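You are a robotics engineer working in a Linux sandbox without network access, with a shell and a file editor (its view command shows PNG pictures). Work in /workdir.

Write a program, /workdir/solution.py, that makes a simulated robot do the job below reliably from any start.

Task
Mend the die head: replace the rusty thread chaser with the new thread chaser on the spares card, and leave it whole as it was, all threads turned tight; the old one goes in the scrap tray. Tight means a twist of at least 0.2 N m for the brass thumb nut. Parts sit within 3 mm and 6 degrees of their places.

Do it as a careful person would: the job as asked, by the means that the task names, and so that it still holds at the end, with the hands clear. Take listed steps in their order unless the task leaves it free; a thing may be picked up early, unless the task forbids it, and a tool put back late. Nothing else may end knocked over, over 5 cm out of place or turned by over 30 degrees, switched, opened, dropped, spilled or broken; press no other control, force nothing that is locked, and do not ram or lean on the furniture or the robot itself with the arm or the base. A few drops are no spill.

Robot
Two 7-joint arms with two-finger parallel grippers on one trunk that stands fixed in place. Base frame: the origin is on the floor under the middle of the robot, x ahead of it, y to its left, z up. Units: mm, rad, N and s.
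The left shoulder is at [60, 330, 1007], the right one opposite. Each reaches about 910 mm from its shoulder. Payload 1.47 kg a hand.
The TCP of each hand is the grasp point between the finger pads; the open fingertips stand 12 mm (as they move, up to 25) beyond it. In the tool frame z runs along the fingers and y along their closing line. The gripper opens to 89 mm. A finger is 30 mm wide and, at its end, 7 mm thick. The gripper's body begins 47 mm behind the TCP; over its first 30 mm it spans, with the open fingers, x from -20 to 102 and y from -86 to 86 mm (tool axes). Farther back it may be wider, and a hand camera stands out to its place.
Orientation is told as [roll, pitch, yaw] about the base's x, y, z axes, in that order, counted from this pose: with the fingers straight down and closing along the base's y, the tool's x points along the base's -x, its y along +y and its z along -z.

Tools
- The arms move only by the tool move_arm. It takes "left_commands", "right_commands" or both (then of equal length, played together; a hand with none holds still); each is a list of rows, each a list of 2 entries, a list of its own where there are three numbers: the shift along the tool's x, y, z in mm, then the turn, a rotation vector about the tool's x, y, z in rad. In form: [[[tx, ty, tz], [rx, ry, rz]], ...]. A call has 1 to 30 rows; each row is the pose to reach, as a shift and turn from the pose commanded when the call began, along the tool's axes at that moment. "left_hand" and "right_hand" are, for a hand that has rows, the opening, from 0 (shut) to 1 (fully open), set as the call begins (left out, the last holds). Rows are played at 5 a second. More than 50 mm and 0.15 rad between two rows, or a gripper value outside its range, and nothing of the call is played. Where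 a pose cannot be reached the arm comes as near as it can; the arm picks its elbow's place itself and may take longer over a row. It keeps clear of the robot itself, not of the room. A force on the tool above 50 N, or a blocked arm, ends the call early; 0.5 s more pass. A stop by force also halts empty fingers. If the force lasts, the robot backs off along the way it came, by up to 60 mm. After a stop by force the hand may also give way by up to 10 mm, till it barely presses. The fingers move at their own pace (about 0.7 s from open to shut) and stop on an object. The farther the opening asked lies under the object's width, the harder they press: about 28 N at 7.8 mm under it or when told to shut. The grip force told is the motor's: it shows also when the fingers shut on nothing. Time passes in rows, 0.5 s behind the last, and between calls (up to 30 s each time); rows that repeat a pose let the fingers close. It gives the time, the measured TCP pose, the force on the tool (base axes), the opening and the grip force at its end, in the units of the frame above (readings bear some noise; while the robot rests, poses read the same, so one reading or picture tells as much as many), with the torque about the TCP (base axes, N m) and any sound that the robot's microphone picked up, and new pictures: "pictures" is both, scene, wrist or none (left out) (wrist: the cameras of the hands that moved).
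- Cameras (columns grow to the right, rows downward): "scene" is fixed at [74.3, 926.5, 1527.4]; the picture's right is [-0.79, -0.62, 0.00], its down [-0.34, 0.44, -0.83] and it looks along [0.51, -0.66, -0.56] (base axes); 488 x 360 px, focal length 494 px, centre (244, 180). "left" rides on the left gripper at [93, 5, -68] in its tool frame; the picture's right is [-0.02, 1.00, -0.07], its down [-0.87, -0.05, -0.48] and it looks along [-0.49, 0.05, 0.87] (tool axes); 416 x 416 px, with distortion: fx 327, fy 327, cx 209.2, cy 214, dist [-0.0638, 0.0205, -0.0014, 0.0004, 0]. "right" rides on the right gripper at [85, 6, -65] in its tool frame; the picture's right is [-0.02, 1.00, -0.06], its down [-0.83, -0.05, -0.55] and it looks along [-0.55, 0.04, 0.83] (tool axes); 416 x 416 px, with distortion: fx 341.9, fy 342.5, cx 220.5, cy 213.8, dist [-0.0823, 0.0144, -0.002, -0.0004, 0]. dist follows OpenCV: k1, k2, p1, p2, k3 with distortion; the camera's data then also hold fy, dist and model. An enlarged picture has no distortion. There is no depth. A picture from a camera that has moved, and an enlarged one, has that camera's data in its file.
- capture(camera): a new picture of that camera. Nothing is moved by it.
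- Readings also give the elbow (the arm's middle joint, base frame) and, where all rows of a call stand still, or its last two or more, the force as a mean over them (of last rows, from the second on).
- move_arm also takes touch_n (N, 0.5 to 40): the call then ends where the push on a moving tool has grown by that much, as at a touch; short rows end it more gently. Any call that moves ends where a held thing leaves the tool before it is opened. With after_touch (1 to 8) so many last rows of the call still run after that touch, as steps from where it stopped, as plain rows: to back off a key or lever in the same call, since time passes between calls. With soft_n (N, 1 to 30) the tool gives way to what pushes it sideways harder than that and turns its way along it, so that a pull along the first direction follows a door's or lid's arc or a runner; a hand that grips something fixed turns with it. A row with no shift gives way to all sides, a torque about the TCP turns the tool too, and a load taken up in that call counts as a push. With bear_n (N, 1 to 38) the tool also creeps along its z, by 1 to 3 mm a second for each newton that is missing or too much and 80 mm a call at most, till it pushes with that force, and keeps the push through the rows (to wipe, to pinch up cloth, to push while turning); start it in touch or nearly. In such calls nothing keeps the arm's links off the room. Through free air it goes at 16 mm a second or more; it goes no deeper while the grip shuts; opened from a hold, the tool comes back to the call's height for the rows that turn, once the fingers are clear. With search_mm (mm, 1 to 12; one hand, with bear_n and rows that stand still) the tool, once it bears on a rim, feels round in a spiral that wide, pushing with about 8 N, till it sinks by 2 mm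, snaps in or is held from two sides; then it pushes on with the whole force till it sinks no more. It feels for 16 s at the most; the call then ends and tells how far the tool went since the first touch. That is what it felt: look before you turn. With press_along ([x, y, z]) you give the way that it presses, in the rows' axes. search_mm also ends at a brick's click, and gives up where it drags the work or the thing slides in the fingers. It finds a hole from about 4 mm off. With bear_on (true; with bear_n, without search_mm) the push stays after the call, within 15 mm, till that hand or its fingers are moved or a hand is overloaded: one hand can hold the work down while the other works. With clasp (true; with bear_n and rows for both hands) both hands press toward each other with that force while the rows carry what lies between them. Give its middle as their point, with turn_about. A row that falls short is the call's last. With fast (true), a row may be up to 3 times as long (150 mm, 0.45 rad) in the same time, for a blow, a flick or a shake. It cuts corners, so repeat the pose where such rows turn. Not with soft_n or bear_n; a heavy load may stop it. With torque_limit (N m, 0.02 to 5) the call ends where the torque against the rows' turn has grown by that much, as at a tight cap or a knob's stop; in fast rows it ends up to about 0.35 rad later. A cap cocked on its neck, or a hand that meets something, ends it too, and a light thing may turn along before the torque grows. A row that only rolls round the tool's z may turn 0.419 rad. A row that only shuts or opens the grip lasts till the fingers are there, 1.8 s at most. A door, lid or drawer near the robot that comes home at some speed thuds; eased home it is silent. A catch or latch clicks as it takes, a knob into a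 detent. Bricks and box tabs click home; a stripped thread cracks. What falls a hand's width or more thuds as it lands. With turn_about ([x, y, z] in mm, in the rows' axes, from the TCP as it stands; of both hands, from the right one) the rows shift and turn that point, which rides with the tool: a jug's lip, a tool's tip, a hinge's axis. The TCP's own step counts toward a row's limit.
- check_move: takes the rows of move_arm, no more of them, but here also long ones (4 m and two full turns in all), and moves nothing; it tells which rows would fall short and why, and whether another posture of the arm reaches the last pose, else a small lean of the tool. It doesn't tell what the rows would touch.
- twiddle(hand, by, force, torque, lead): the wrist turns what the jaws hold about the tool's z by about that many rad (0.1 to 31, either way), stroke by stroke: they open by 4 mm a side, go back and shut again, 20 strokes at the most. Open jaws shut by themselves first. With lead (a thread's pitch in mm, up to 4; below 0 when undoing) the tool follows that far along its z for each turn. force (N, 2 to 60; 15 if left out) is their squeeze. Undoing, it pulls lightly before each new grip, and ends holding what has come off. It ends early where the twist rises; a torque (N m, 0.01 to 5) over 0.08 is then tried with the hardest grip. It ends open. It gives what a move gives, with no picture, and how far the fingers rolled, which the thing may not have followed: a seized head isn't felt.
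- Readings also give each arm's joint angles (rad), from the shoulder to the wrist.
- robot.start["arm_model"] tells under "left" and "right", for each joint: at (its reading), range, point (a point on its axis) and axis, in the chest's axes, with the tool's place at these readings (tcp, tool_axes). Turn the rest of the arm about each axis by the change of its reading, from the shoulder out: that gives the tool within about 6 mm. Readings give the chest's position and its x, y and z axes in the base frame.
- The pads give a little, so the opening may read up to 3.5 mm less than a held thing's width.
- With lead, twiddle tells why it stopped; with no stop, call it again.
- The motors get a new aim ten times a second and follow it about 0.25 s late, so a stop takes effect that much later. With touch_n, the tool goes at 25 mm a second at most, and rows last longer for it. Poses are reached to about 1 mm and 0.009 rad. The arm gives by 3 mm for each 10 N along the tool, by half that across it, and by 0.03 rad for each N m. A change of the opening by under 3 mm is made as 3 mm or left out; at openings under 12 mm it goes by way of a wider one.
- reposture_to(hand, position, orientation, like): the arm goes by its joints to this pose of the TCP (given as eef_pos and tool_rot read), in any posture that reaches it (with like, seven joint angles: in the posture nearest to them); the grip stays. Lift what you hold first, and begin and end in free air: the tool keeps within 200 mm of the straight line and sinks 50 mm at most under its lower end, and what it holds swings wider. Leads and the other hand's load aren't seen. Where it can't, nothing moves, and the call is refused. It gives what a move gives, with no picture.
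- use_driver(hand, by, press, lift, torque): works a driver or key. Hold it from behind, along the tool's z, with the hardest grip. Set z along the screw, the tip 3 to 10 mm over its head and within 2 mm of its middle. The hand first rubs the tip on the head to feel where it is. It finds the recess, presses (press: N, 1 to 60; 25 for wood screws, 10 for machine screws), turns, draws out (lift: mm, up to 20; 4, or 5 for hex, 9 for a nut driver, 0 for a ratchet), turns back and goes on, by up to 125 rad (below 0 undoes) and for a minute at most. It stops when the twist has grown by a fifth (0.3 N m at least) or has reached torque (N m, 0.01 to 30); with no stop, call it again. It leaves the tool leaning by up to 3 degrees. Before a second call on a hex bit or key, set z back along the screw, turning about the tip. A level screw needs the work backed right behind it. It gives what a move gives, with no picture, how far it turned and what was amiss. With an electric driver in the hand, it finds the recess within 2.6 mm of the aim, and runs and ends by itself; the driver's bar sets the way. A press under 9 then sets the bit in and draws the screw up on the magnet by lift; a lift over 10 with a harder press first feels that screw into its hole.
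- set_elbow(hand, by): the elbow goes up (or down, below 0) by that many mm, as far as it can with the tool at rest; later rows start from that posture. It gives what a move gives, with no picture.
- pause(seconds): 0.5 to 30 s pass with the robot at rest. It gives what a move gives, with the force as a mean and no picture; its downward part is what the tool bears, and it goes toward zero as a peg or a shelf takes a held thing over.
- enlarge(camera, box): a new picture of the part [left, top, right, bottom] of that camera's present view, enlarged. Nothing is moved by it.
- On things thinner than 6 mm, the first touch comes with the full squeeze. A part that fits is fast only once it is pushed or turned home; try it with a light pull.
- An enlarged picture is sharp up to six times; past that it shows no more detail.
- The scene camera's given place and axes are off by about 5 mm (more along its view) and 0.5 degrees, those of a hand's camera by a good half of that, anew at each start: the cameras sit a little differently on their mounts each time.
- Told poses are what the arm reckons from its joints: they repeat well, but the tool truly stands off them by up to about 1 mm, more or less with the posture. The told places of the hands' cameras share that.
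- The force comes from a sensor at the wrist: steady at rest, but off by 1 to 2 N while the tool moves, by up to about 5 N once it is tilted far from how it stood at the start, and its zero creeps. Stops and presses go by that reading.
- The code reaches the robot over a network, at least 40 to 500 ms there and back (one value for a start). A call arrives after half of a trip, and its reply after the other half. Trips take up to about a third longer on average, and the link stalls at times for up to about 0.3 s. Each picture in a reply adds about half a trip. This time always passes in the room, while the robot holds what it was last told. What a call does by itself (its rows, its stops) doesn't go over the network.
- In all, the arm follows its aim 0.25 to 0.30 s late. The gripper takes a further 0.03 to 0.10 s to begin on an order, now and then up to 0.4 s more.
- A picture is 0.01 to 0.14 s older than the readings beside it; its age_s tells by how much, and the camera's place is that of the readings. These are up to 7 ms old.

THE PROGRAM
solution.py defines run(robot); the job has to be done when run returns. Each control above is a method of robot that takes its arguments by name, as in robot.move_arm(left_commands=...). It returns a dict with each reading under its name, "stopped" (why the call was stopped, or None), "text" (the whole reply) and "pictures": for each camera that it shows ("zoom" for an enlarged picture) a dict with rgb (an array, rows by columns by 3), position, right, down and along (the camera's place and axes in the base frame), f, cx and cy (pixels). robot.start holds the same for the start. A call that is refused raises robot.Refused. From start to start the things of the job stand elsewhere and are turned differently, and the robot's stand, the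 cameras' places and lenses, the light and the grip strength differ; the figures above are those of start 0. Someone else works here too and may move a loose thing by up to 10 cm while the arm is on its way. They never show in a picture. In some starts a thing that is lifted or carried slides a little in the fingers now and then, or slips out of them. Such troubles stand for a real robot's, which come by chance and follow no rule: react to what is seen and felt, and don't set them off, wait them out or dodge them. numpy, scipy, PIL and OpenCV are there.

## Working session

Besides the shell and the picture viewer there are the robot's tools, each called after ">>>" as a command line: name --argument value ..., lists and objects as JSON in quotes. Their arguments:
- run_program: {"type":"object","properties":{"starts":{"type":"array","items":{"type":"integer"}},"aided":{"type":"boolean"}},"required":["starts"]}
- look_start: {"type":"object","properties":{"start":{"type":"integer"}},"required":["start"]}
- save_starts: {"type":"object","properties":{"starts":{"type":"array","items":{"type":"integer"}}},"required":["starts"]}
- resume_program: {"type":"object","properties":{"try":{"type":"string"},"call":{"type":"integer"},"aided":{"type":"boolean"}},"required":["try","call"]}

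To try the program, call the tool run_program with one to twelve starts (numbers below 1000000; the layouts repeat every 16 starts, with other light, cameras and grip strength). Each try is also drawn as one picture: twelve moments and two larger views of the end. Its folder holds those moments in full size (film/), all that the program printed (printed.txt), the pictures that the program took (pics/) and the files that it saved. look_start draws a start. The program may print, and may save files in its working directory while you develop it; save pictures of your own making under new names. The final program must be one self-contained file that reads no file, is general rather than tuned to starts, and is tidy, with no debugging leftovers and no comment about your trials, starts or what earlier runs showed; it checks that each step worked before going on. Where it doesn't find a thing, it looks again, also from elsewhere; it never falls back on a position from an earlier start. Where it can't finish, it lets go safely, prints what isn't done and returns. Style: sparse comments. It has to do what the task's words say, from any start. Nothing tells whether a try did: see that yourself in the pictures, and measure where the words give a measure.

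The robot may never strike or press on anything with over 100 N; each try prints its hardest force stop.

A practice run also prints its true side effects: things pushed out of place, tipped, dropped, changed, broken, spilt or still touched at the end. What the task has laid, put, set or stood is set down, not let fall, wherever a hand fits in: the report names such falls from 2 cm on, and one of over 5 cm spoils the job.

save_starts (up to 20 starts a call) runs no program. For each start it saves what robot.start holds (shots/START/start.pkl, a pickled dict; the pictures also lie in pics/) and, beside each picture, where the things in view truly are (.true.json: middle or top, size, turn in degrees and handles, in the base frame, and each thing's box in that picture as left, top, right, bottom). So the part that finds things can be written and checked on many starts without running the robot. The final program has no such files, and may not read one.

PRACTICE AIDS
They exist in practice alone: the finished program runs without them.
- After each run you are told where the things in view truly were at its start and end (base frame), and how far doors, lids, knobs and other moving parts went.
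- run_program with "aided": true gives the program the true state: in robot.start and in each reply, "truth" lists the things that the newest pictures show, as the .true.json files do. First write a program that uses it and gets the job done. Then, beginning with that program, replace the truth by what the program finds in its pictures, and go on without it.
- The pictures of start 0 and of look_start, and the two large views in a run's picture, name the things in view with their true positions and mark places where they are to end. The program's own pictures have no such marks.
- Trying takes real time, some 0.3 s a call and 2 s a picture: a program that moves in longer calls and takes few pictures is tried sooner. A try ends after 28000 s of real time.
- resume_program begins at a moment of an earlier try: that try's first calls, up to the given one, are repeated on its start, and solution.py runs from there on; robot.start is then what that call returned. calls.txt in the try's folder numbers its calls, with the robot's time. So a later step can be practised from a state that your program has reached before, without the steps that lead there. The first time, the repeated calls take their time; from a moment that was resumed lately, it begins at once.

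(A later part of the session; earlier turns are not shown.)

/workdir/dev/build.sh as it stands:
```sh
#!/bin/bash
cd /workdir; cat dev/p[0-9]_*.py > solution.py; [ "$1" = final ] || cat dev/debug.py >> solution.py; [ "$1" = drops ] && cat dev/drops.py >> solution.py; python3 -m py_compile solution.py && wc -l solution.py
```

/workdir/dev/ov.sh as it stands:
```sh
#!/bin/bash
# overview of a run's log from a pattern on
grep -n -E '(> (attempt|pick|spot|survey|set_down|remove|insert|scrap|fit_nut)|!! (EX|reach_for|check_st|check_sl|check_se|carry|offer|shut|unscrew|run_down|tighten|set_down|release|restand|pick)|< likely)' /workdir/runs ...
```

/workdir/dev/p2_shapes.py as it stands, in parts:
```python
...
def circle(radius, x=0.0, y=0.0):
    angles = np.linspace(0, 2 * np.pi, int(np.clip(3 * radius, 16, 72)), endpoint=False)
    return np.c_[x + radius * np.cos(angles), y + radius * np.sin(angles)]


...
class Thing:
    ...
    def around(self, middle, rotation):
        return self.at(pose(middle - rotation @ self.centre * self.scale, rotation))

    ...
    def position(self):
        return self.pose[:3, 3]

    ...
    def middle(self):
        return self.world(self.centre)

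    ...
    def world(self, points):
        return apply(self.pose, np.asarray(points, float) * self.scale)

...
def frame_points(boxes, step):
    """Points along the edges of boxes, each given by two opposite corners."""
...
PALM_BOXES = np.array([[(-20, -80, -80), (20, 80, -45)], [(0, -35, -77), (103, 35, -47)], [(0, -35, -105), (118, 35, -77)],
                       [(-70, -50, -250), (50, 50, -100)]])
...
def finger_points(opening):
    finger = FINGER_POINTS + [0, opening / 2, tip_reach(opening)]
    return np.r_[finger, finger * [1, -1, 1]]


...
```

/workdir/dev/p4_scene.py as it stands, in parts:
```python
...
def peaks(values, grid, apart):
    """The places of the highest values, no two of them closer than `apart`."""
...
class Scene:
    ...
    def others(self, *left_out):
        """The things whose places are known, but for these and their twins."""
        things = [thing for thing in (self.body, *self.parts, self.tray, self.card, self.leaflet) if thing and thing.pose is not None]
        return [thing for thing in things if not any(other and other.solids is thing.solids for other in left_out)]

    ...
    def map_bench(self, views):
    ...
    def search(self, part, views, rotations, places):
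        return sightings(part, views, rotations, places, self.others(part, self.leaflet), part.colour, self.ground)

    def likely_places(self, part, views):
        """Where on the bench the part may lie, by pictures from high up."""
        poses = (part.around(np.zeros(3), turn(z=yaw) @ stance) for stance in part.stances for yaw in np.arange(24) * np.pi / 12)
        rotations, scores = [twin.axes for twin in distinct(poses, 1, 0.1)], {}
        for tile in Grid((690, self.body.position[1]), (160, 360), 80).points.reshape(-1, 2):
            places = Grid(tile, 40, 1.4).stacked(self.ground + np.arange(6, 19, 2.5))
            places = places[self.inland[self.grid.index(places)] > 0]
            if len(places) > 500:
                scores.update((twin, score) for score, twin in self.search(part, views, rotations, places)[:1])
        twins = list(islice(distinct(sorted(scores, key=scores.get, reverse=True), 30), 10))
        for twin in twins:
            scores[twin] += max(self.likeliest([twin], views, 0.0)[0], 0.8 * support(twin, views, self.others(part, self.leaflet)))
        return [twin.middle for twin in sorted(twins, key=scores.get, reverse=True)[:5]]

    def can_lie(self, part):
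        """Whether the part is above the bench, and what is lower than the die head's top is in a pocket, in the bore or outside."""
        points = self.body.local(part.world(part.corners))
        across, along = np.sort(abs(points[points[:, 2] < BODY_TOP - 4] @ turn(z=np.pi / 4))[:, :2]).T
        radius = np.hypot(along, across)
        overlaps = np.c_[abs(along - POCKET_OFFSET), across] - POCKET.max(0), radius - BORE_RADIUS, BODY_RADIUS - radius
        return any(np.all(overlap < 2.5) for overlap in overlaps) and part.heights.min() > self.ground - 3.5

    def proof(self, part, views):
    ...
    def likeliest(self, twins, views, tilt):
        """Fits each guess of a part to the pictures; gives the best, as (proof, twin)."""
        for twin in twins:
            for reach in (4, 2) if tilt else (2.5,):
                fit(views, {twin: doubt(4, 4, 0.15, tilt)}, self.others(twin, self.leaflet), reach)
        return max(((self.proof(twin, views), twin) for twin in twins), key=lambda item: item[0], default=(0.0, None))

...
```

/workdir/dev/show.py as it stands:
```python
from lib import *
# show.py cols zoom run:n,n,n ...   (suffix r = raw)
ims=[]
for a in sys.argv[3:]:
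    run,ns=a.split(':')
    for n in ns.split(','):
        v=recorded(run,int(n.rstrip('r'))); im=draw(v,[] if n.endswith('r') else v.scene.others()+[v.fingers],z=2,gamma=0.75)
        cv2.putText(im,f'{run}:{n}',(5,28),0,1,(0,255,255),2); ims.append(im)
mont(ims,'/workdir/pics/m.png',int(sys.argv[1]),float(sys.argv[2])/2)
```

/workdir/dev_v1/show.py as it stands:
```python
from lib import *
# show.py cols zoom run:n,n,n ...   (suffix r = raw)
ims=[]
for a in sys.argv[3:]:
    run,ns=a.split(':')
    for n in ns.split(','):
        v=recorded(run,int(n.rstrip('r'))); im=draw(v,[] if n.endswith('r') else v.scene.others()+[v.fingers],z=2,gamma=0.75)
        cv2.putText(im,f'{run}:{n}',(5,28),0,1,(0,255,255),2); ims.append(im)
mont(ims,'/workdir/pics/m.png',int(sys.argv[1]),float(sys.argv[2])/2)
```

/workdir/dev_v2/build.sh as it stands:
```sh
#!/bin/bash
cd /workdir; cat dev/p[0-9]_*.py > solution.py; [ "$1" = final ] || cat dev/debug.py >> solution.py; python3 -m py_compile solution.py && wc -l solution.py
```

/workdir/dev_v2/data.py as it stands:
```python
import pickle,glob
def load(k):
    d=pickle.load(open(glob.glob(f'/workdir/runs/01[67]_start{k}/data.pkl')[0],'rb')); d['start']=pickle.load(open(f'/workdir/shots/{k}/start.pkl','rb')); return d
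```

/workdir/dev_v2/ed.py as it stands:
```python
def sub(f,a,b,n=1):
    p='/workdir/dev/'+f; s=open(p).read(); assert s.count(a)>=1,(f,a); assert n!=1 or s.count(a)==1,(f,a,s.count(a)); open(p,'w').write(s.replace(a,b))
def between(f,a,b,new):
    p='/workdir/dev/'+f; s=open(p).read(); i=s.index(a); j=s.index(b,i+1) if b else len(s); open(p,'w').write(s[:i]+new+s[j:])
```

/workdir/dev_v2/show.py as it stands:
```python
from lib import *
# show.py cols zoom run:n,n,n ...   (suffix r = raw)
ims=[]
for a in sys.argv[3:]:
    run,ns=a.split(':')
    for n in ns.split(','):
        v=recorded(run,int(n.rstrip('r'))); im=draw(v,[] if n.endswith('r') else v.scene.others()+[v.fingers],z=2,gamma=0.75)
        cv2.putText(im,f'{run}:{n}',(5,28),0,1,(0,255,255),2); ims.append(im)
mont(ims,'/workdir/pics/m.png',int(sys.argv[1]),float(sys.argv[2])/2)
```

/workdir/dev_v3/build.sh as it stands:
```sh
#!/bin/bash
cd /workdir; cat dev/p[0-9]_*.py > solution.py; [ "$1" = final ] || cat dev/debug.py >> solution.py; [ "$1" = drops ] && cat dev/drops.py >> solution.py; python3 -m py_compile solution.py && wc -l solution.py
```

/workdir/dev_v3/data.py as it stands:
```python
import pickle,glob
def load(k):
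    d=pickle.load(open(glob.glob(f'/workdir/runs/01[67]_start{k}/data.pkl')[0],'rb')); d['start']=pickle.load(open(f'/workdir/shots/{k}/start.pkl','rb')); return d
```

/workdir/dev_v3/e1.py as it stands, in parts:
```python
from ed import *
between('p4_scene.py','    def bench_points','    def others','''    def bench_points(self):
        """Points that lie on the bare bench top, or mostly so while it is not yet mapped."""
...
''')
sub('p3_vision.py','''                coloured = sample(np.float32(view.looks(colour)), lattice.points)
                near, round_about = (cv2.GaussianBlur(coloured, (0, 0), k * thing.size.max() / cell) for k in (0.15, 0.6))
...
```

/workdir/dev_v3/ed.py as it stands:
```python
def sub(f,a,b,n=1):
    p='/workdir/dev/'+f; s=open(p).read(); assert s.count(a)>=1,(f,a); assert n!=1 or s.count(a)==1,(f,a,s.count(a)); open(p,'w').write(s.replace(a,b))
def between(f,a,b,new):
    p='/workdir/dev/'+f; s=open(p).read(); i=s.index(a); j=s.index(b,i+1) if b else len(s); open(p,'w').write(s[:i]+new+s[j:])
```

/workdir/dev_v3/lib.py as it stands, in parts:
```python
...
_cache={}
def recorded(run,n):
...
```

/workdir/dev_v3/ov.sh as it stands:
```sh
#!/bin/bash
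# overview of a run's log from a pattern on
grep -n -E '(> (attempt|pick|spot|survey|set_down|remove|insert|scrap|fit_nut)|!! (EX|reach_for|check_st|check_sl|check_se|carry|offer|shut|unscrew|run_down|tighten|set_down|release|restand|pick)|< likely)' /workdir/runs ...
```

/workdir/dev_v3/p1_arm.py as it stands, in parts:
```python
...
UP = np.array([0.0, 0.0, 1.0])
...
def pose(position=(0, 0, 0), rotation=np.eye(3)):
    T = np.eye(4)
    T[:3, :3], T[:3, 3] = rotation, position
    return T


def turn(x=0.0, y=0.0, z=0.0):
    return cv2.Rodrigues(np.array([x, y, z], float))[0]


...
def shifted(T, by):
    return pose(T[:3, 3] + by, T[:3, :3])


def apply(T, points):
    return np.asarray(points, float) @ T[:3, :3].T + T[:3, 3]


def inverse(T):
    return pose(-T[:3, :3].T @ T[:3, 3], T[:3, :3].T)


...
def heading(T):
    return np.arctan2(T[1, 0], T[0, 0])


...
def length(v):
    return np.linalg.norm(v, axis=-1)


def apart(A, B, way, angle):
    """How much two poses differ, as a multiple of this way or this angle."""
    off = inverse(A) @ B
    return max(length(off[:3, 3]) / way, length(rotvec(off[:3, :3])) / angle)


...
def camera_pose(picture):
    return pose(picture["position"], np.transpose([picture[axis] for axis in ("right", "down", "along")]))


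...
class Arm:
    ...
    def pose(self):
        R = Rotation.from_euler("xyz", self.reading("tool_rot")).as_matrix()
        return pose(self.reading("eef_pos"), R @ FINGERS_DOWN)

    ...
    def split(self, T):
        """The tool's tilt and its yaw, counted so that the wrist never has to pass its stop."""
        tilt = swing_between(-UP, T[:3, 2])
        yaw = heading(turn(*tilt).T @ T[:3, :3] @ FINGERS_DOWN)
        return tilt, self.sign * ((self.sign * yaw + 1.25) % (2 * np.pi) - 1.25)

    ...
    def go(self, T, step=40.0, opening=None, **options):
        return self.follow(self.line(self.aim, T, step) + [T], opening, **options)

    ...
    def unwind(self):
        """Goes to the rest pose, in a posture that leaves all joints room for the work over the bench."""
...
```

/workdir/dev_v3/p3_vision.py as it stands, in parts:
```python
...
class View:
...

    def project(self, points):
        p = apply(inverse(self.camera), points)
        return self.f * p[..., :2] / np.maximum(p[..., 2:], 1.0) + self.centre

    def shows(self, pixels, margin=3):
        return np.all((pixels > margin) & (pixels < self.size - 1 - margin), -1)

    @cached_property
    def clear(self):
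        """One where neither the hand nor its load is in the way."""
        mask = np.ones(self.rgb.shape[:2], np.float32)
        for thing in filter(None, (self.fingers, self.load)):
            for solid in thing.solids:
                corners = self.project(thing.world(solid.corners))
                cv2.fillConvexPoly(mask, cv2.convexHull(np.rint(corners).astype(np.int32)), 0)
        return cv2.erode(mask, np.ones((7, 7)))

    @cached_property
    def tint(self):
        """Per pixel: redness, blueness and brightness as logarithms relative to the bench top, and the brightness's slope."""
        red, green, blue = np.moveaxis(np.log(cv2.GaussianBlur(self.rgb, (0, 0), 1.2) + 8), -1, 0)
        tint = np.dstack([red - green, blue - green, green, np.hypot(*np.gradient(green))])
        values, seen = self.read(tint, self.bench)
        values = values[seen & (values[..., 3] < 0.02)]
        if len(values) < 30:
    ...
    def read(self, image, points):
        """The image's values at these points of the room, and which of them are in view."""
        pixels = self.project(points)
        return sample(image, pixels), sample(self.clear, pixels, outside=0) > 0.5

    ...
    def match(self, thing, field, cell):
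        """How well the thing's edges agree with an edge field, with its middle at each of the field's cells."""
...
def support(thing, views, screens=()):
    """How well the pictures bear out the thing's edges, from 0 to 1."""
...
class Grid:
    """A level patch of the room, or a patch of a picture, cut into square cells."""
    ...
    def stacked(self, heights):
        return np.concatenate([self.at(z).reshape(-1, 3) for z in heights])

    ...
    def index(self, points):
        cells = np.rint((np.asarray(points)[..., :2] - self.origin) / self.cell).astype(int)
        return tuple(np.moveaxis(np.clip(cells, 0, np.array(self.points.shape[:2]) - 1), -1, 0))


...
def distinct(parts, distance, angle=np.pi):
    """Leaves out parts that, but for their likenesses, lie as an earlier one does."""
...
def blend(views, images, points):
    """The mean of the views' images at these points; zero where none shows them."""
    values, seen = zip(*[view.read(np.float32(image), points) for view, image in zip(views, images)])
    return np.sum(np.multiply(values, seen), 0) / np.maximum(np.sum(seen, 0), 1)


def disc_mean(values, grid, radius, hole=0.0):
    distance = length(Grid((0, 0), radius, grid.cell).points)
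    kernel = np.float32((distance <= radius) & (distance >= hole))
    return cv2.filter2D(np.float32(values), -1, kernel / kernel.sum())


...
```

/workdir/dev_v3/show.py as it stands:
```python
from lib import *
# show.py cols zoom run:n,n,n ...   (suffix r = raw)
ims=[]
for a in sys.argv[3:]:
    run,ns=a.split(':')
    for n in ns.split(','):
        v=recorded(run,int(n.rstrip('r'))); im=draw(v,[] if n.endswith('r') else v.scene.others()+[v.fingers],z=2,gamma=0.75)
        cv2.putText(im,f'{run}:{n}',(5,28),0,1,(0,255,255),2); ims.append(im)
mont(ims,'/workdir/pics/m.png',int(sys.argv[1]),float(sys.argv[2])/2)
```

```bash
cd /workdir/dev && export OMP_NUM_THREADS=1; f() { sed -E 's/ +/ /g; s/thread chaser/ch/g; s/thumb //g' | cut -c1-${1:-170}; }; grep -E "< likely|> spot|< spot|> discover|< discover|< look_round" ../runs/027_start111/log.txt | f | head -50; echo; ./ov.sh 027_start118 170 | sed -n '/slipped/,$p' | grep -E "pick new|spot" | head -18
```

```text
 < look_round (v10,v11,v12) cpu 0.1
 < likely_places ([610.2 431.13 749.81],[621.38 195.06 742.41],[758.99 315.54 750.02],[527.57 329.86 741.63],[532.31 418.11 724.43]) cpu 17.7
 > spot new ch [610.2 431.13 749.81] (0.00,1.10,2.20)
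 < look_round (v13,v14,v15) cpu 0.1
 > discover new ch (v13,v14,v15) [610.2 431.13 743.91]
 < discover False cpu 27.9
 < spot False cpu 28.0
 > spot new ch [621.38 195.06 742.41] (0.00,1.10,2.20)
 < look_round (v16,v17,v18) cpu 0.1
 > discover new ch (v16,v17,v18) [621.38 195.06 746.99]
 < discover False cpu 29.4
 < spot False cpu 29.5
 > spot new ch [758.99 315.54 750.02] (0.00,1.10,2.20)
 < look_round (v19,v20,v21) cpu 0.1
 > discover new ch (v19,v20,v21) [758.99 315.54 743.91]
 < discover False cpu 26.2
 < spot False cpu 26.3
 > spot new ch [527.57 329.86 741.63] (0.00,1.10,2.20)
 < look_round (v22,v23,v24) cpu 0.1
 > discover new ch (v22,v23,v24) [527.57 329.86 743.91]
 < discover False cpu 25.8
 < spot False cpu 25.9
 > spot new ch [532.31 418.11 724.43] (0.00,1.10,2.20)
 < look_round (v25,v26,v27) cpu 0.1
 > discover new ch (v25,v26,v27) [532.31 418.11 743.91]
 < discover False cpu 25.7
 < spot False cpu 25.8
 < likely_places ([610.24 431.18 749.58],[621.18 195.14 742.47],[528.67 324.43 737.91],[532.16 417.93 724.72],[535.89 139.58 749.49]) cpu 18.2
 > spot new ch [610.24 431.18 749.58] (2.60,1.60,0.50)
 < look_round (v34,v35,v36) cpu 0.2
 > discover new ch (v34,v35,v36) [610.24 431.18 743.91]
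 < discover False cpu 27.6
 < spot False cpu 27.8
 > spot new ch [621.18 195.14 742.47] (2.60,1.60,0.50)
 < look_round (v37,v38,v39) cpu 0.2
 > discover new ch (v37,v38,v39) [621.18 195.14 746.99]
 < discover False cpu 28.1
 < spot False cpu 28.2
 > spot new ch [528.67 324.43 737.91] (2.60,1.60,0.50)
 < look_round (v40,v41,v42) cpu 0.1
 > discover new ch (v40,v41,v42) [528.67 324.43 743.91]
 < discover False cpu 28.8
 < spot False cpu 28.9
 > spot new ch [532.16 417.93 724.72] (2.60,1.60,0.50)
 < look_round (v43,v44,v45) cpu 0.2
 > discover new ch (v43,v44,v45) [532.16 417.93 743.91]
 < discover False cpu 26.3
 < spot False cpu 26.5
 > spot new ch [535.89 139.58 749.49] (2.60,1.60,0.50)
 < look_round (v46,v47,v48) cpu 0.1

456: > spot new ch@[561.9 -4.8 767.1 y-98.5 t0.6] [562.23  -2.36 777.85] (0.00,1.10,2.20)
554: > pick new ch@[574.9 21.3 744.2 y-108.7 t90.0] (left,G[-17.4 -21.9 10.8 y126.0 t90.0]w21.5h3.7,[613.9 32.5 752.0 y-78.7 t90.0])
601: > pick new ch@[612.4 32.6 753.4 y-78.2 t90.0] (right,G[-31.5 0.0 29.8 y-0.0 t144.0]w11.6h2.2,[618.4 21.2 737.6 y-18.2 t0.0])
639: > spot new ch@[611.8 31.7 753.0 y-78.7 t90.0] [613.91  21.19 755.44] (0.00,1.10,2.20)
674: > pick new ch@[612.3 31.0 752.3 y-79.4 t90.0] (right,G[-31.5 0.0 29.8 y-0.0 t144.0]w11.6h2.2,[618.3 21.2 737.7 y-19.4 t0.0])
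709: > spot new ch@[611.4 31.6 752.4 y-77.3 t90.0] [613.74  21.14 754.88] (0.00,1.10,2.20)
742: > pick new ch@[612.2 31.2 752.4 y102.0 t90.0] (right,G[-31.5 0.0 29.8 y-0.0 t144.0]w11.6h2.2,[618.4 21.2 737.8 y-18.0 t0.0])
777: > spot new ch@[611.5 31.6 752.6 y103.6 t90.0] [613.88  21.13 755.04] (0.00,1.10,2.20)
810: > pick new ch@[612.0 31.0 753.3 y-77.4 t90.0] (right,G[-31.5 0.0 29.8 y-0.0 t144.0]w11.6h2.2,[618.4 21.3 737.8 y-17.4 t0.0])
845: > spot new ch@[611.6 31.8 752.9 y-76.4 t90.0] [613.91  21.33 755.39] (0.00,1.10,2.20)
877: > pick new ch@[612.0 30.9 753.1 y99.0 t90.0] (right,G[-31.5 0.0 29.8 y-0.0 t144.0]w11.6h2.2,[618.3 21.1 737.7 y-21.0 t0.0])
912: > spot new ch@[611.6 31.6 752.9 y99.9 t90.0] [613.87  21.09 755.41] (0.00,1.10,2.20)
953: > pick new ch@[612.5 32.3 754.1 y-79.0 t90.0] (right,G[-31.5 0.0 29.8 y-0.0 t144.0]w11.6h2.2,[618.3 21.2 737.4 y-19.0 t0.0])
993: > spot new ch@[611.8 31.4 754.1 y-78.5 t90.0] [613.91  20.91 756.56] (0.00,1.10,2.20)
1024: > pick new ch@[612.2 31.2 752.2 y101.3 t90.0] (right,G[-31.5 0.0 29.8 y-0.0 t144.0]w11.6h2.2,[618.4 22.5 737.7 y11.3 t0.0])
1060: > spot new ch@[611.5 31.8 752.0 y102.0 t90.0] [613.78  21.36 754.46] (0.00,1.10,2.20)
1093: > pick new ch@[611.9 31.1 751.9 y-78.0 t90.0] (right,G[-31.5 0.0 29.8 y-0.0 t144.0]w11.6h2.2,[618.4 21.2 737.7 y-18.0 t0.0])
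```

```bash
cd /workdir/dev && export OMP_NUM_THREADS=1; f() { sed -E 's/ +/ /g; s/thread chaser/ch/g; s/thumb //g' | cut -c1-${1:-160}; }; sed -n '601,612p;1093,1105p' ../runs/027_start118/log.txt | f; python3 show.py 4 0.9 027_start118:55,56 027_start111:4,5,6,7,8,9; grep -E "look [0-9]+" ../runs/027_start118/log.txt -n | awk -F: '$1>600 && $1<615'
```

```text
 > pick new ch@[612.4 32.6 753.4 y-78.2 t90.0] (right,G[-31.5 0.0 29.8 y-0.0 t144.0]w11.6h2.2,[618.4 21.2 737.6 y-18.2 t0.0])
 > reach_for new ch@[612.4 32.6 753.4 y-78.2 t90.0] right G[-31.5 0.0 29.8 y-0.0 t144.0]w11.6h2.2
 > retire
 603 r 4 [560.0 -340.0 1000.4 y-17.1 t179.8] e [0. 0. 0.4] F [ 0. 0.1 -0.2] M 0.0 w 79.7 j [-1.3 0.7 1.6] 
 607 r 13 [628.5 -43.7 869.9 y-77.9 t126.0] e [0.1 0.4 0.3] F [-0.2 0.2 -0.1] M 0.0 w 31.7 j [-0.6 1.2 1.2] 
 look 55
 support new ch@[611.5 31.2 753.5 y-77.8 t90.0] s1.001 (v55) 0.80
 610 r 8 [617.8 2.2 807.4 y-77.7 t126.0] e [0. 0.2 1.1] F [-0.2 -0.1 -0.2] M -0.01 w 19.7 j [-0.5 1.3 1.1] 
 look 56
 support new ch@[611.8 31.7 753.0 y-78.7 t90.0] s1.001 (v56) 0.83
 612 r 4 [617.6 2.4 807.5 y-78.4 t126.0] e [-0.1 -0.1 1.7] F [ 0.1 0. -0.3] M 0.03 w 19.7 j [-0.5 1.3 1.1] {'touch_n': 5} 
 613 r 3 [617.6 2.4 806.1 y-78.4 t126.0] e [-0.1 -0.1 1.4] F [-0.1 0.1 -0.2] M 0.01 w 19.7 j [-0.5 1.3 1.1] {'touch_n': 5} 
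 > pick new ch@[611.9 31.1 751.9 y-78.0 t90.0] (right,G[-31.5 0.0 29.8 y-0.0 t144.0]w11.6h2.2,[618.4 21.2 737.7 y-18.0 t0.0])
 > reach_for new ch@[611.9 31.1 751.9 y-78.0 t90.0] right G[-31.5 0.0 29.8 y-0.0 t144.0]w11.6h2.2
 963 r 9 [630.8 -47.2 870.6 y-77.7 t126.2] e [ 2.6 -1.7 0.9] F [-0.2 0. -0.1] M -0.01 w 31.2 j [-0.7 1.4 1.4] 
 look 104
 support new ch@[611.5 31.7 752.0 y-77.4 t90.0] s1.001 (v104) 0.78
 966 r 8 [620.9 1.2 805.7 y-77.1 t126.2] e [ 2.9 -1.4 0.9] F [-0.2 0. -0.2] M 0.0 w 19.2 j [-0.6 1.5 1.3] 
 look 105
 support new ch@[611.9 31.6 752.1 y-78.4 t90.0] s1.001 (v105) 0.88
 968 r 4 [620.6 1.1 805.9 y-78.0 t126.2] e [ 2.7 -1.3 1. ] F [-0.2 0. -0.3] M 0.0 w 19.2 j [-0.6 1.4 1.3] {'touch_n': 5} 
 969 r 3 [619.2 1.5 805.1 y-78.7 t126.3] e [ 2.9 -1.7 0.8] F [-0.2 0. -0.2] M 0.01 w 19.2 j [-0.6 1.4 1.3] {'touch_n': 5} 
 970 r 3 [618.2 2.2 804.8 y-78.4 t125.8] e [ 2.7 -1.5 0.7] F [-0.2 -0.2 -0.3] M 0.0 w 19.2 j [-0.6 1.5 1.3] {'touch_n': 5} 
 972 r 10 [619.0 1.7 793.6 y-78.5 t126.0] e [0. 0. 0.] F [-0.4 -1. 0.7] M -0.05 w 19.2 j [-0.6 1.5 1.3] {'touch_n': 5} row 6 (right hand): the force on the tool
 !! reach_for Trouble('the fingers met something beside the new ch')
606:             look 55
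609:             look 56
```

View /workdir/pics/m.png

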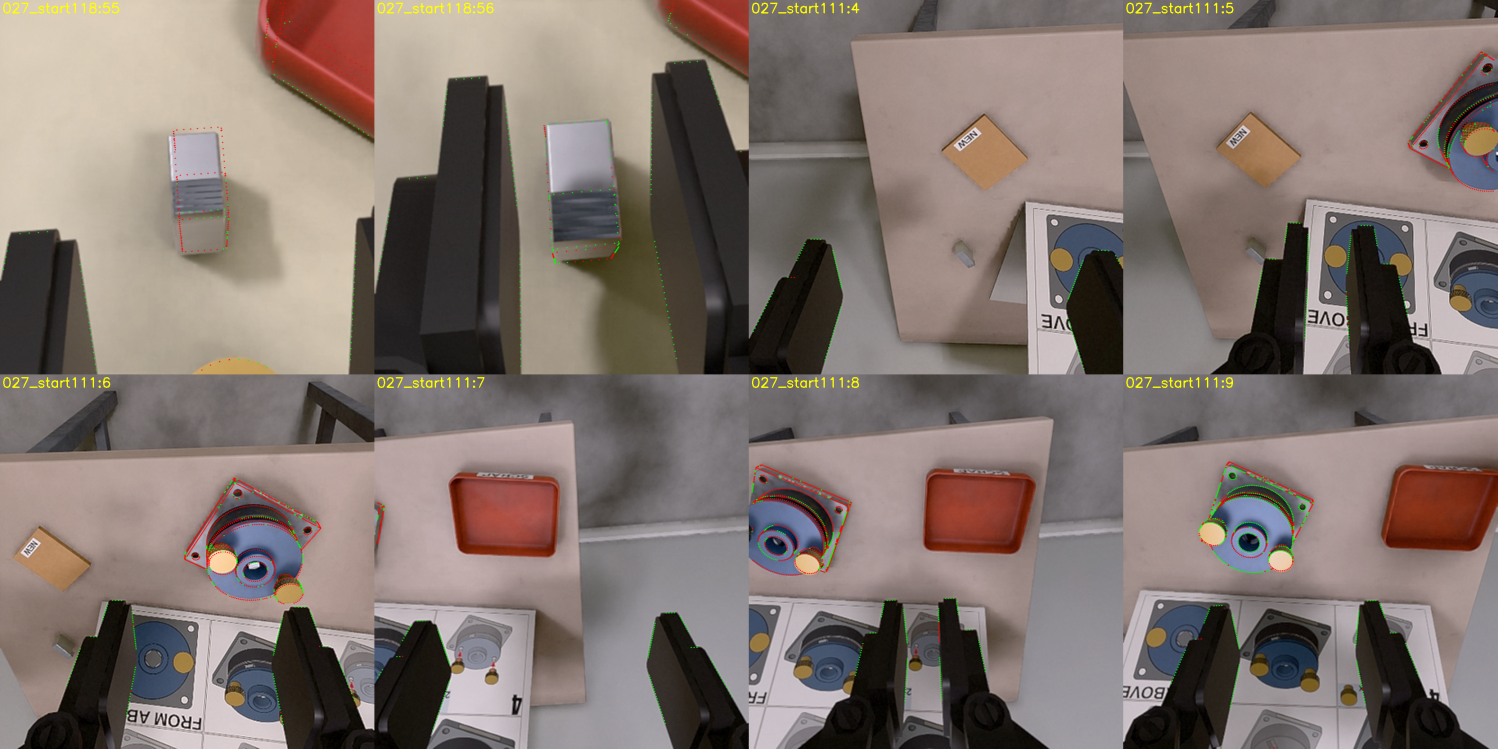

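```bash
cd /workdir/dev && export OMP_NUM_THREADS=1; cat > t_b.py <<'E'
from lib import *
run='027_start111'
V=[recorded(run,n) for n in range(4,10)]; last=recorded(run,13); sc=V[0].scene
sc.map_bench(V); print(sc.leaflet.pose[:3,3],heading(sc.leaflet.pose),sc.leaflet.corners[:4],sc.leaflet.world(sc.leaflet.corners[:4]))
p=np.array([812,-104,741.]); print(sc.inland[sc.grid.index(p)], sc.ground)
im=np.dstack([sc.bare*255,np.clip(sc.inland*8,0,255),0*sc.inland]).astype(np.uint8); im[sc.grid.index(p)]=(0,0,255)
ims=[cv2.resize(im[::-1,::-1],None,fx=1.5,fy=1.5,interpolation=0)]+[np.dstack([v.bare*255]*3).astype(np.uint8) for v in V[:2]]
H=max(i.shape[0] for i in ims); cv2.imwrite('/workdir/pics/m.png',np.hstack([np.pad(i,((0,H-i.shape[0]),(0,0),(0,0))) for i in ims]))
E
python3 t_b.py; ls ../runs/027_start118/ ../runs/027_start118/film | head -30
```

```text
[736.47 123.12 730.01] -0.11868238913561473 [[  -1. -168.  -20.]
 [ 200. -168.  -20.]
 [ 200.  268.  -20.]
 [  -1.  268.  -20.]] [[705.35 -42.36 713.48]
 [875.5  -62.65 608.42]
 [927.13 370.28 608.42]
 [756.98 390.57 713.48]]
72.86173609853088 730.0120122872186
../runs/027_start118/:
bare.png
calls.txt
film
film.png
log.txt
pics
printed.txt
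solution.py
views.pkl

../runs/027_start118/film:
00_0s.png
01_30s.png
02_94s.png
03_133s.png
04_169s.png
05_211s.png
06_297s.png
07_369s.png
08_457s.png
09_589s.png
10_856s.png
11_979s.png
```

View /workdir/pics/m.png

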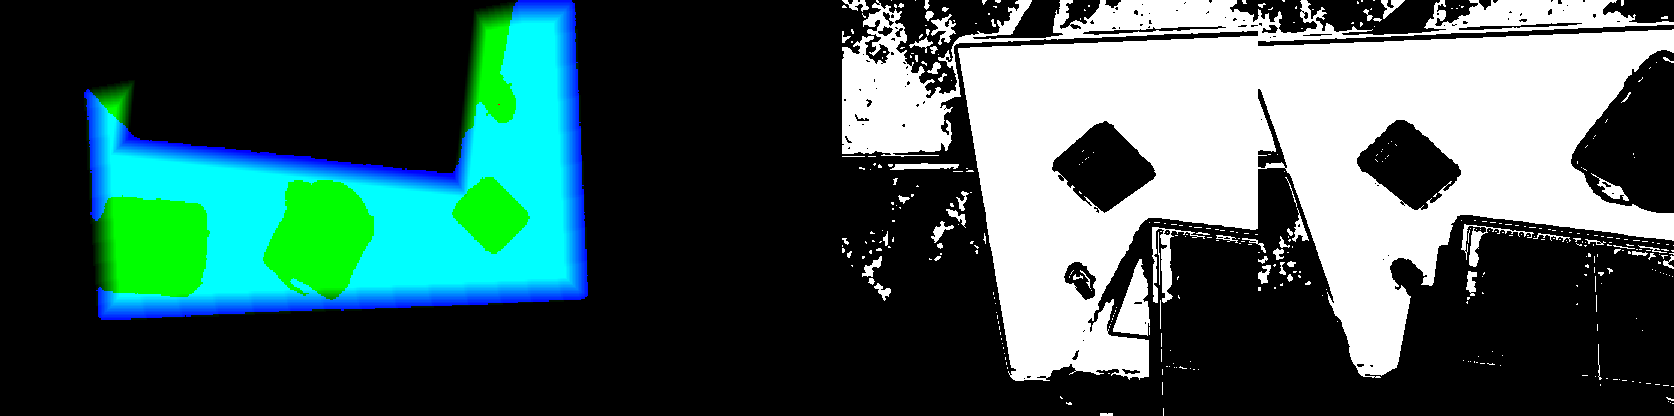

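```bash
cd /workdir/dev && export OMP_NUM_THREADS=1; cat > t_b.py <<'E'
from lib import *
run='027_start111'
V=[recorded(run,n) for n in range(4,10)]; last=recorded(run,13); sc=last.scene
M={recorded(run,n).arm.side:recorded(run,n).arm.mount for n in range(28,34)}
for v in V: v.arm.mount=M[v.arm.side]
sc.map_bench(V); part=sc.spare; self=sc; views=V
poses = (part.around(np.zeros(3), turn(z=yaw) @ stance) for stance in part.stances for yaw in np.arange(24) * np.pi / 12)
rotations, scores = [twin.axes for twin in distinct(poses, 1, 0.1)], {}
for tile in Grid((690, self.body.position[1]), (160, 360), 80).points.reshape(-1, 2):
    places = Grid(tile, 40, 1.4).stacked(self.ground + np.arange(6, 19, 2.5))
    places = places[self.inland[self.grid.index(places)] > 0]
    if len(places) > 500:
        scores.update((twin, score) for score, twin in self.search(part, views, rotations, places)[:1])
for t in islice(distinct(sorted(scores, key=scores.get, reverse=True), 30), 16):
    print(t.middle.round(),round(scores[t],2),round(self.likeliest([t], views, 0.0)[0],2),round(support(t, views, self.others(part, self.leaflet)),2))
p=np.array([[[812,-104,745.]]])
for v in V[:3]: print(v.read(v.tint,p))
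E
python3 t_b.py
```

```text
[530. 416. 737.] 0.65 0.0 0.39
[610. 431. 749.] 0.62 0.52 0.52
[529. 317. 744.] 0.59 0.38 0.38
[531. 251. 744.] 0.59 0.35 0.35
[537. 136. 744.] 0.56 0.37 0.37
[ 550. -172.  739.] 0.54 0.0 0.3
[623. 195. 739.] 0.53 0.56 0.56
[759. 315. 749.] 0.52 0.52 0.52
[538.  75. 749.] 0.52 0.28 0.28
[ 551. -115.  749.] 0.51 0.2 0.2
[830. -73. 749.] 0.51 0.0 0.48
[550. -64. 747.] 0.5 0.19 0.19
[569. 139. 737.] 0.5 0.0 0.46
[632.  76. 739.] 0.49 0.0 0.63
[721.   6. 744.] 0.47 0.45 0.45
[654. 433. 749.] 0.47 0.36 0.36
(array([[[-0.12,  0.1 , -0.2 ,  0.01]]], dtype=float32), array([[ True]]))
(array([[[-0.12,  0.07, -0.31,  0.06]]], dtype=float32), array([[ True]]))
(array([[[-0.11,  0.03, -0.33,  0.17]]], dtype=float32), array([[ True]]))
```

```bash
cd /workdir/dev && export OMP_NUM_THREADS=1; python3 - <<'E'
from ed import *
sub('p3_vision.py','''    @cached_property
    def clear(self):
        """One where neither the hand nor its load is in the way."""
        mask = np.ones(self.rgb.shape[:2], np.float32)
        for thing in filter(None, (self.fingers, self.load)):
            for solid in thing.solids:
                corners = self.project(thing.world(solid.corners))
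                cv2.fillConvexPoly(mask, cv2.convexHull(np.rint(corners).astype(np.int32)), 0)
        return cv2.erode(mask, np.ones((7, 7)))
''','''    def beside(self, things):
        """One where the picture shows none of these things."""
        mask = np.ones(self.rgb.shape[:2], np.float32)
        for thing in things:
            for solid in thing.solids:
                corners = self.project(thing.world(solid.corners))
                cv2.fillConvexPoly(mask, cv2.convexHull(np.rint(corners).astype(np.int32)), 0)
        return cv2.erode(mask, np.ones((7, 7)))

    @cached_property
    def clear(self):
        return self.beside(filter(None, (self.fingers, self.load)))
''')
sub('p4_scene.py','''    def likely_places(self''','''    def blotches(self, part, views):
        """For each cell of the map, how much it looks like a lone thing of the part's size that is not accounted for."""
        known = self.others(part, self.leaflet)
        odd = [ndimage.binary_closing(~view.bare, iterations=2) * view.beside(known) for view in views]
        odd = blend(views, odd, self.grid.at(self.ground + 9))
        return disc_mean(odd, self.grid, 0.5 * part.radius) - 1.5 * disc_mean(odd, self.grid, part.radius + 22, part.radius + 10)

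    def likely_places(self''')
E
cat > cases.py <<'E'
from lib import *
import re
def cases():
    for run in sorted(os.listdir('/workdir/runs')):
        if run<'023' or not os.path.exists(f'/workdir/runs/{run}/views.pkl'): continue
        L=open(f'/workdir/runs/{run}/log.txt').read().split('\n'); last=0
        for i,l in enumerate(L):
            m=re.match(r'\s*look (\d+)',l)
            if m: last=int(m[1])
            if '> likely_places' in l:
                ns=[int(x) for x in re.findall(r'v(\d+)',l)]; name=re.search(r'likely_places ([a-z ]+)',l)[1].strip()
                if run=='027_start111': goal=np.array([812,-104,741.])
                else:
                    j=next((j for j in range(i,len(L)) if '< spot True' in L[j] or '> attempt' in L[j]),None)
                    if j is None or 'attempt' in L[j]: continue
                    k=max(k for k in range(i,j) if 'support' in L[k]); goal=np.array([float(x) for x in re.search(r'@\[(\S+) (\S+) (\S+)',L[k]).groups()])
                V=[recorded(run,n) for n in ns]; sc=recorded(run,last+1).scene
                for v in V: v.arm.mount=next(r['mount'] for r in _c(run)[last+1:]+_c(run)[::-1] if r['side']==v.arm.side)
                at=re.search(r'@\[(\S+) (\S+) (\S+)',l)
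                part=sc.spare if 'new' in name else min([p for p in sc.parts if p.pose is not None],key=lambda p:length(p.position-[float(x) for x in at.groups()]))
                sc.map_bench(V)
                yield run,ns[0],sc,part,V,goal
import lib
def _c(run): return lib._cache[run]
E
cat > t_b.py <<'E'
from cases import *
for run,n,sc,part,V,goal in cases():
    B=np.where(sc.inland>0,sc.blotches(part,V),-1); P=list(islice(peaks(B,sc.grid,30),12)); d=[length(p-goal[:2])<25 for p in P]
    print(run[:3]+run[9:],n,part.name[:7],'rank',d.index(True) if any(d) else None,np.round([B[sc.grid.index(p)] for p in P[:3]],2),end=' | ')
E
python3 t_b.py
```

```text
02310 4 new thr rank 0 [0.94 0.56 0.35] | 02310 28 new thr rank 0 [0.94 0.37 0.32] | 02310 71 thumb n rank 0 [0.96 0.81 0.73] | 02310 132 cover rank 0 [0.98 0.65 0.65] | 02310 156 cover rank 0 [0.98 0.68 0.65] | 0237 4 new thr rank 0 [0.97 0.46 0.45] | 0237 78 new thr rank 0 [0.65 0.51 0.45] | 0238 4 new thr rank 0 [0.93 0.41 0.39] | 0238 24 thumb n rank 0 [0.97 0.69 0.5 ] | 0238 51 thumb n rank 0 [0.99 0.67 0.6 ] | 0238 137 thumb n rank 0 [0.97 0.71 0.68] | 0239 4 new thr rank 0 [0.82 0.69 0.63] | 02412 4 new thr rank 0 [0.99 0.56 0.55] | 02412 27 thumb n rank 1 [0.77 0.73 0.67] | 02412 69 thumb n rank 0 [0.98 0.78 0.69] | 02413 4 new thr rank 0 [1.   0.56 0.55] | 02414 4 new thr rank 0 [0.91 0.59 0.59] | 02415 4 new thr rank 0 [0.86 0.54 0.47] | 02415 25 new thr rank 0 [0.8  0.52 0.47] | 02415 133 thumb n rank 0 [0.99 0.58 0.57] | 0249 4 new thr rank 0 [0.84 0.7  0.56] | 0251 4 new thr rank 0 [0.95 0.77 0.7 ] | 0251 101 cover rank 1 [0.71 0.46 0.36] | 02511 4 new thr rank 0 [0.99 0.62 0.58] | 02511 54 new thr rank 0 [1.   0.58 0.57] | 02512 4 new thr rank 0 [0.99 0.59 0.58] | 02512 100 cover rank 0 [0.79 0.57 0.55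] | 02512 152 thumb n rank 0 [0.89 0.78 0.71] | 0253 4 new thr rank 0 [1.   0.68 0.36] | 0253 102 thumb n rank 1 [0.78 0.57 0.57] | 0254 4 new thr rank 0 [1.  0.7 0.6] | 0254 88 new thr rank 0 [0.99 0.6  0.59] | 0255 4 new thr rank 0 [0.99 0.54 0.48] | 026100 4 new thr rank 0 [1.   0.83 0.75] | 026100 92 thumb n rank 3 [0.78 0.77 0.72] | 026101 4 new thr rank 0 [0.94 0.85 0.52] | 026102 4 new thr rank 0 [0.96 0.59 0.56] | 026103 4 new thr rank 0 [0.95 0.54 0.51] | 026103 49 new thr rank 0 [0.66 0.63 0.55] | 026104 4 new thr rank 0 [0.89 0.45 0.44] | 026105 4 new thr rank 0 [0.92 0.61 0.53] | 026106 4 new thr rank 0 [0.98 0.71 0.64] | 026106 78 thumb n rank 0 [0.97 0.74 0.68] | 026107 4 new thr rank 0 [1.   0.58 0.56] | 027108 4 new thr rank 0 [0.94 0.89 0.66] | 027109 4 new thr rank 0 [0.92 0.57 0.56] | 027110 4 new thr rank 0 [1.   0.47 0.43] | 027111 4 new thr rank 0 [0.85 0.64 0.47] | 027111 28 new thr rank 0 [0.76 0.55 0.48] | 027112 4 new thr rank 0 [0.96 0.61 0.51] | 027113 4 new thr rank 0 [0.94 0.55 0.49] | 027114 4 new thr rank 0 [1.   0.53 0.51] | 027115 4 new thr rank 0 [1.   0.56 0.48] | 027116 4 new thr rank 0 [0.99 0.61 0.61] | 027117 4 new thr rank 0 [1.   0.61 0.57] | 027117 72 thumb n rank 0 [0.94 0.73 0.68] | 027118 4 new thr rank 0 [0.96 0.57 0.57] | 027119 4 new thr rank 0 [1.   0.57 0.56] | 
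```

```bash
cd /workdir/dev && export OMP_NUM_THREADS=1; python3 - <<'E'
from ed import *
between('p4_scene.py','    def likely_places','    def can_lie','''    def likely_places(self, part, views):
        """Where on the bench the part may lie, by pictures from high up; every other place is chosen by its edges alone."""
        poses = (part.around(np.zeros(3), turn(z=yaw) @ stance) for stance in part.stances for yaw in np.arange(24) * np.pi / 12)
        rotations, scores = [twin.axes for twin in distinct(poses, 1, 0.1)], {}
        blotches = self.blotches(part, views) * (self.inland > 0)
        patches = [Grid(spot, 18, 1.4) for spot in islice(peaks(blotches, self.grid, 30), 7)]
        patches += [Grid(tile, 40, 1.4) for tile in Grid((690, self.body.position[1]), (160, 360), 80).points.reshape(-1, 2)]
        for patch in patches:
            places = patch.stacked(self.ground + np.arange(6, 19, 2.5))
            places = places[self.inland[self.grid.index(places)] > 0]
            if len(places) > 500:
                scores.update((twin, score) for score, twin in self.search(part, views, rotations, places)[:1])

        def best(count):
            rankings = [sorted(scores, key=lambda twin: -scores[twin] - weight * blotches[self.grid.index(twin.middle)]) for weight in (1, 0)]
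            return list(islice(distinct(chain(*zip(*rankings)), 30), count))

        for twin in best(14):
            scores[twin] += max(self.likeliest([twin], views, 0.0)[0], 0.8 * support(twin, views, self.others(part, self.leaflet)))
        return [twin.middle for twin in best(6)]

''')
E
cat > t_b.py <<'E'
from cases import *
for i,(run,n,sc,part,V,goal) in enumerate(cases()):
    if i%2!=int(sys.argv[1]) or (n==4 and run not in('027_start111','027_start108','026_start101')): continue
    d=[length(p[:2]-goal[:2])<25 for p in sc.likely_places(part,V)]
    print(run[:3]+run[9:],n,part.name[:7],'rank',d.index(True) if any(d) else None,end=' | ',flush=True)
E
(timeout 570 python3 t_b.py 0 > /tmp/f1.txt 2>&1 &); timeout 560 python3 t_b.py 1; sleep 10; cat /tmp/f1.txt
```

```text
02310 28 new thr rank 0 | 02310 132 cover rank 0 | 0238 51 thumb n rank 0 | 02412 27 thumb n rank 0 | 02415 133 thumb n rank 0 | 02512 152 thumb n rank 0 | 0253 102 thumb n rank 0 | 0254 88 new thr rank 0 | 026101 4 new thr rank 0 | 027111 4 new thr rank 0 | 027117 72 thumb n rank 0 | 02310 71 thumb n rank 0 | 02310 156 cover rank 0 | 0237 78 new thr rank 0 | 0238 24 thumb n rank 0 | 0238 137 thumb n rank 0 | 02412 69 thumb n rank 0 | 02415 25 new thr rank 0 | 0251 101 cover rank 0 | 02511 54 new thr rank 0 | 02512 100 cover rank 0 | 026100 92 thumb n rank 0 | 026103 49 new thr rank 0 | 026106 78 thumb n rank 0 | 
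```

```bash
cd /workdir && cat dev/p1_arm.py > solution.py && cat >> solution.py <<'E'


def run(robot):
    import pickle
    arms=[Arm(robot,"left"),Arm(robot,"right")]
    arms[1].unwind(); a=arms[1]; a.go(shifted(a.rest,[150,0,0]))
    cam=robot.start["pictures"]["scene"]; C=camera_pose(cam); out=[]
    p=np.array([560,-150,900.]); ray=p+[0,0,100]-C[:3,3]; ray/=length(ray)
    z=-UP+ray*ray[2]; z/=length(z)
    for y in (-ray,np.cross(z,-ray),np.cross(z,ray)):
        T=pose(p,np.c_[np.cross(y,z),y,z]); a.go(T); a.go(T)
        q=apply(inverse(C),apply(a.pose,[0,0,-110])); c=cam["f"]*q[:2]/q[2]+[cam["cx"],cam["cy"]]; r=cam["f"]*170/q[2]
        pic=robot.enlarge(camera="scene",box=[int(max(v,0)) for v in np.r_[c-r,c+r]])["pictures"]["zoom"]
        out.append((a.pose,a.opening,dict(pic))); print(apart(a.pose,T,1,.01))
    pickle.dump(out,open("hand.pkl","wb"))
E
```

```text
(no output)
```

>>> run_program --starts '[0]' --aided true

```text
start 0: the program ran to its end; ended at 21 s after 11 calls; force stops 0; side effects: none; picture: runs/028_start0/film.png
truly, at the start (base frame, mm): die head body middle [675.0, 87.0, 768.0], turned -113.0 degrees; thread chaser middle [651.0, 77.0, 774.0], turned -158.0 degrees; thread chaser middle [719.0, -46.0, 749.0], turned -174.0 degrees; die head cover middle [676.0, 87.0, 794.0], turned -112.0 degrees; brass thumb nut middle [691.0, 123.0, 805.0], turned 144.0 degrees; brass thumb nut middle [660.0, 51.0, 802.0], turned -113.0 degrees; scrap tray top [601.0, 297.0, 742.0], turned 119.0 degrees; scrap tray middle [601.0, 297.0, 750.0], turned 119.0 degrees; spares card middle [578.0, -103.0, 741.0], turned -126.0 degrees
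truly, at the end (base frame, mm): die head body middle [675.0, 87.0, 768.0], turned -113.0 degrees; thread chaser middle [651.0, 77.0, 774.0], turned -158.0 degrees; thread chaser middle [719.0, -46.0, 749.0], turned -174.0 degrees; die head cover middle [676.0, 87.0, 794.0], turned -112.0 degrees; brass thumb nut middle [691.0, 123.0, 805.0], turned 144.0 degrees; brass thumb nut middle [660.0, 51.0, 802.0], turned -113.0 degrees; scrap tray top [601.0, 297.0, 742.0], turned 119.0 degrees; spares card middle [578.0, -103.0, 741.0], turned -126.0 degrees; scrap tray middle [601.0, 297.0, 750.0], turned 119.0 degrees; leaflet middle [869.0, 104.0, 868.0], turned -89.0 degrees
2.2022715545545704
1.552417469626003
1.3341664064125458
```

```bash
cd /workdir/dev && ./build.sh && cat > t_c.py <<'E'
from lib import *
ims=[]
for k,(T,w,p) in enumerate(pickle.load(open('/workdir/runs/028_start0/hand.pkl','rb'))):
    im=np.asarray(p['rgb']); z=660/im.shape[0]; im=cv2.resize((255*(im/255.)**0.6).astype(np.uint8)[:,:,::-1],None,fx=z,fy=z,interpolation=cv2.INTER_CUBIC)
    def px(P):
        q=apply(inverse(camera_pose(p))@T,P); return tuple(int(v) for v in (p['f']*q[:2]/q[2]+[p['cx'],p['cy']])*z)
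    for P in frame_points(PALM_BOXES,4): cv2.circle(im,px(P),1,(0,0,255),-1)
    for P in finger_points(w)[::3]: cv2.circle(im,px(P),1,(0,255,0),-1)
    for u in range(-100,121,20):
        for zz in range(-240,21,20): cv2.drawMarker(im,px([u,0,zz] if k==0 else [0,u,zz]),(255,0,0) if u%100 and zz%100 else (0,255,255),0,5)
    ims.append(im)
cv2.imwrite('/workdir/pics/m.png',np.hstack([i[:655] for i in ims]))
E
python3 t_c.py
```

```text
1914 solution.py
```

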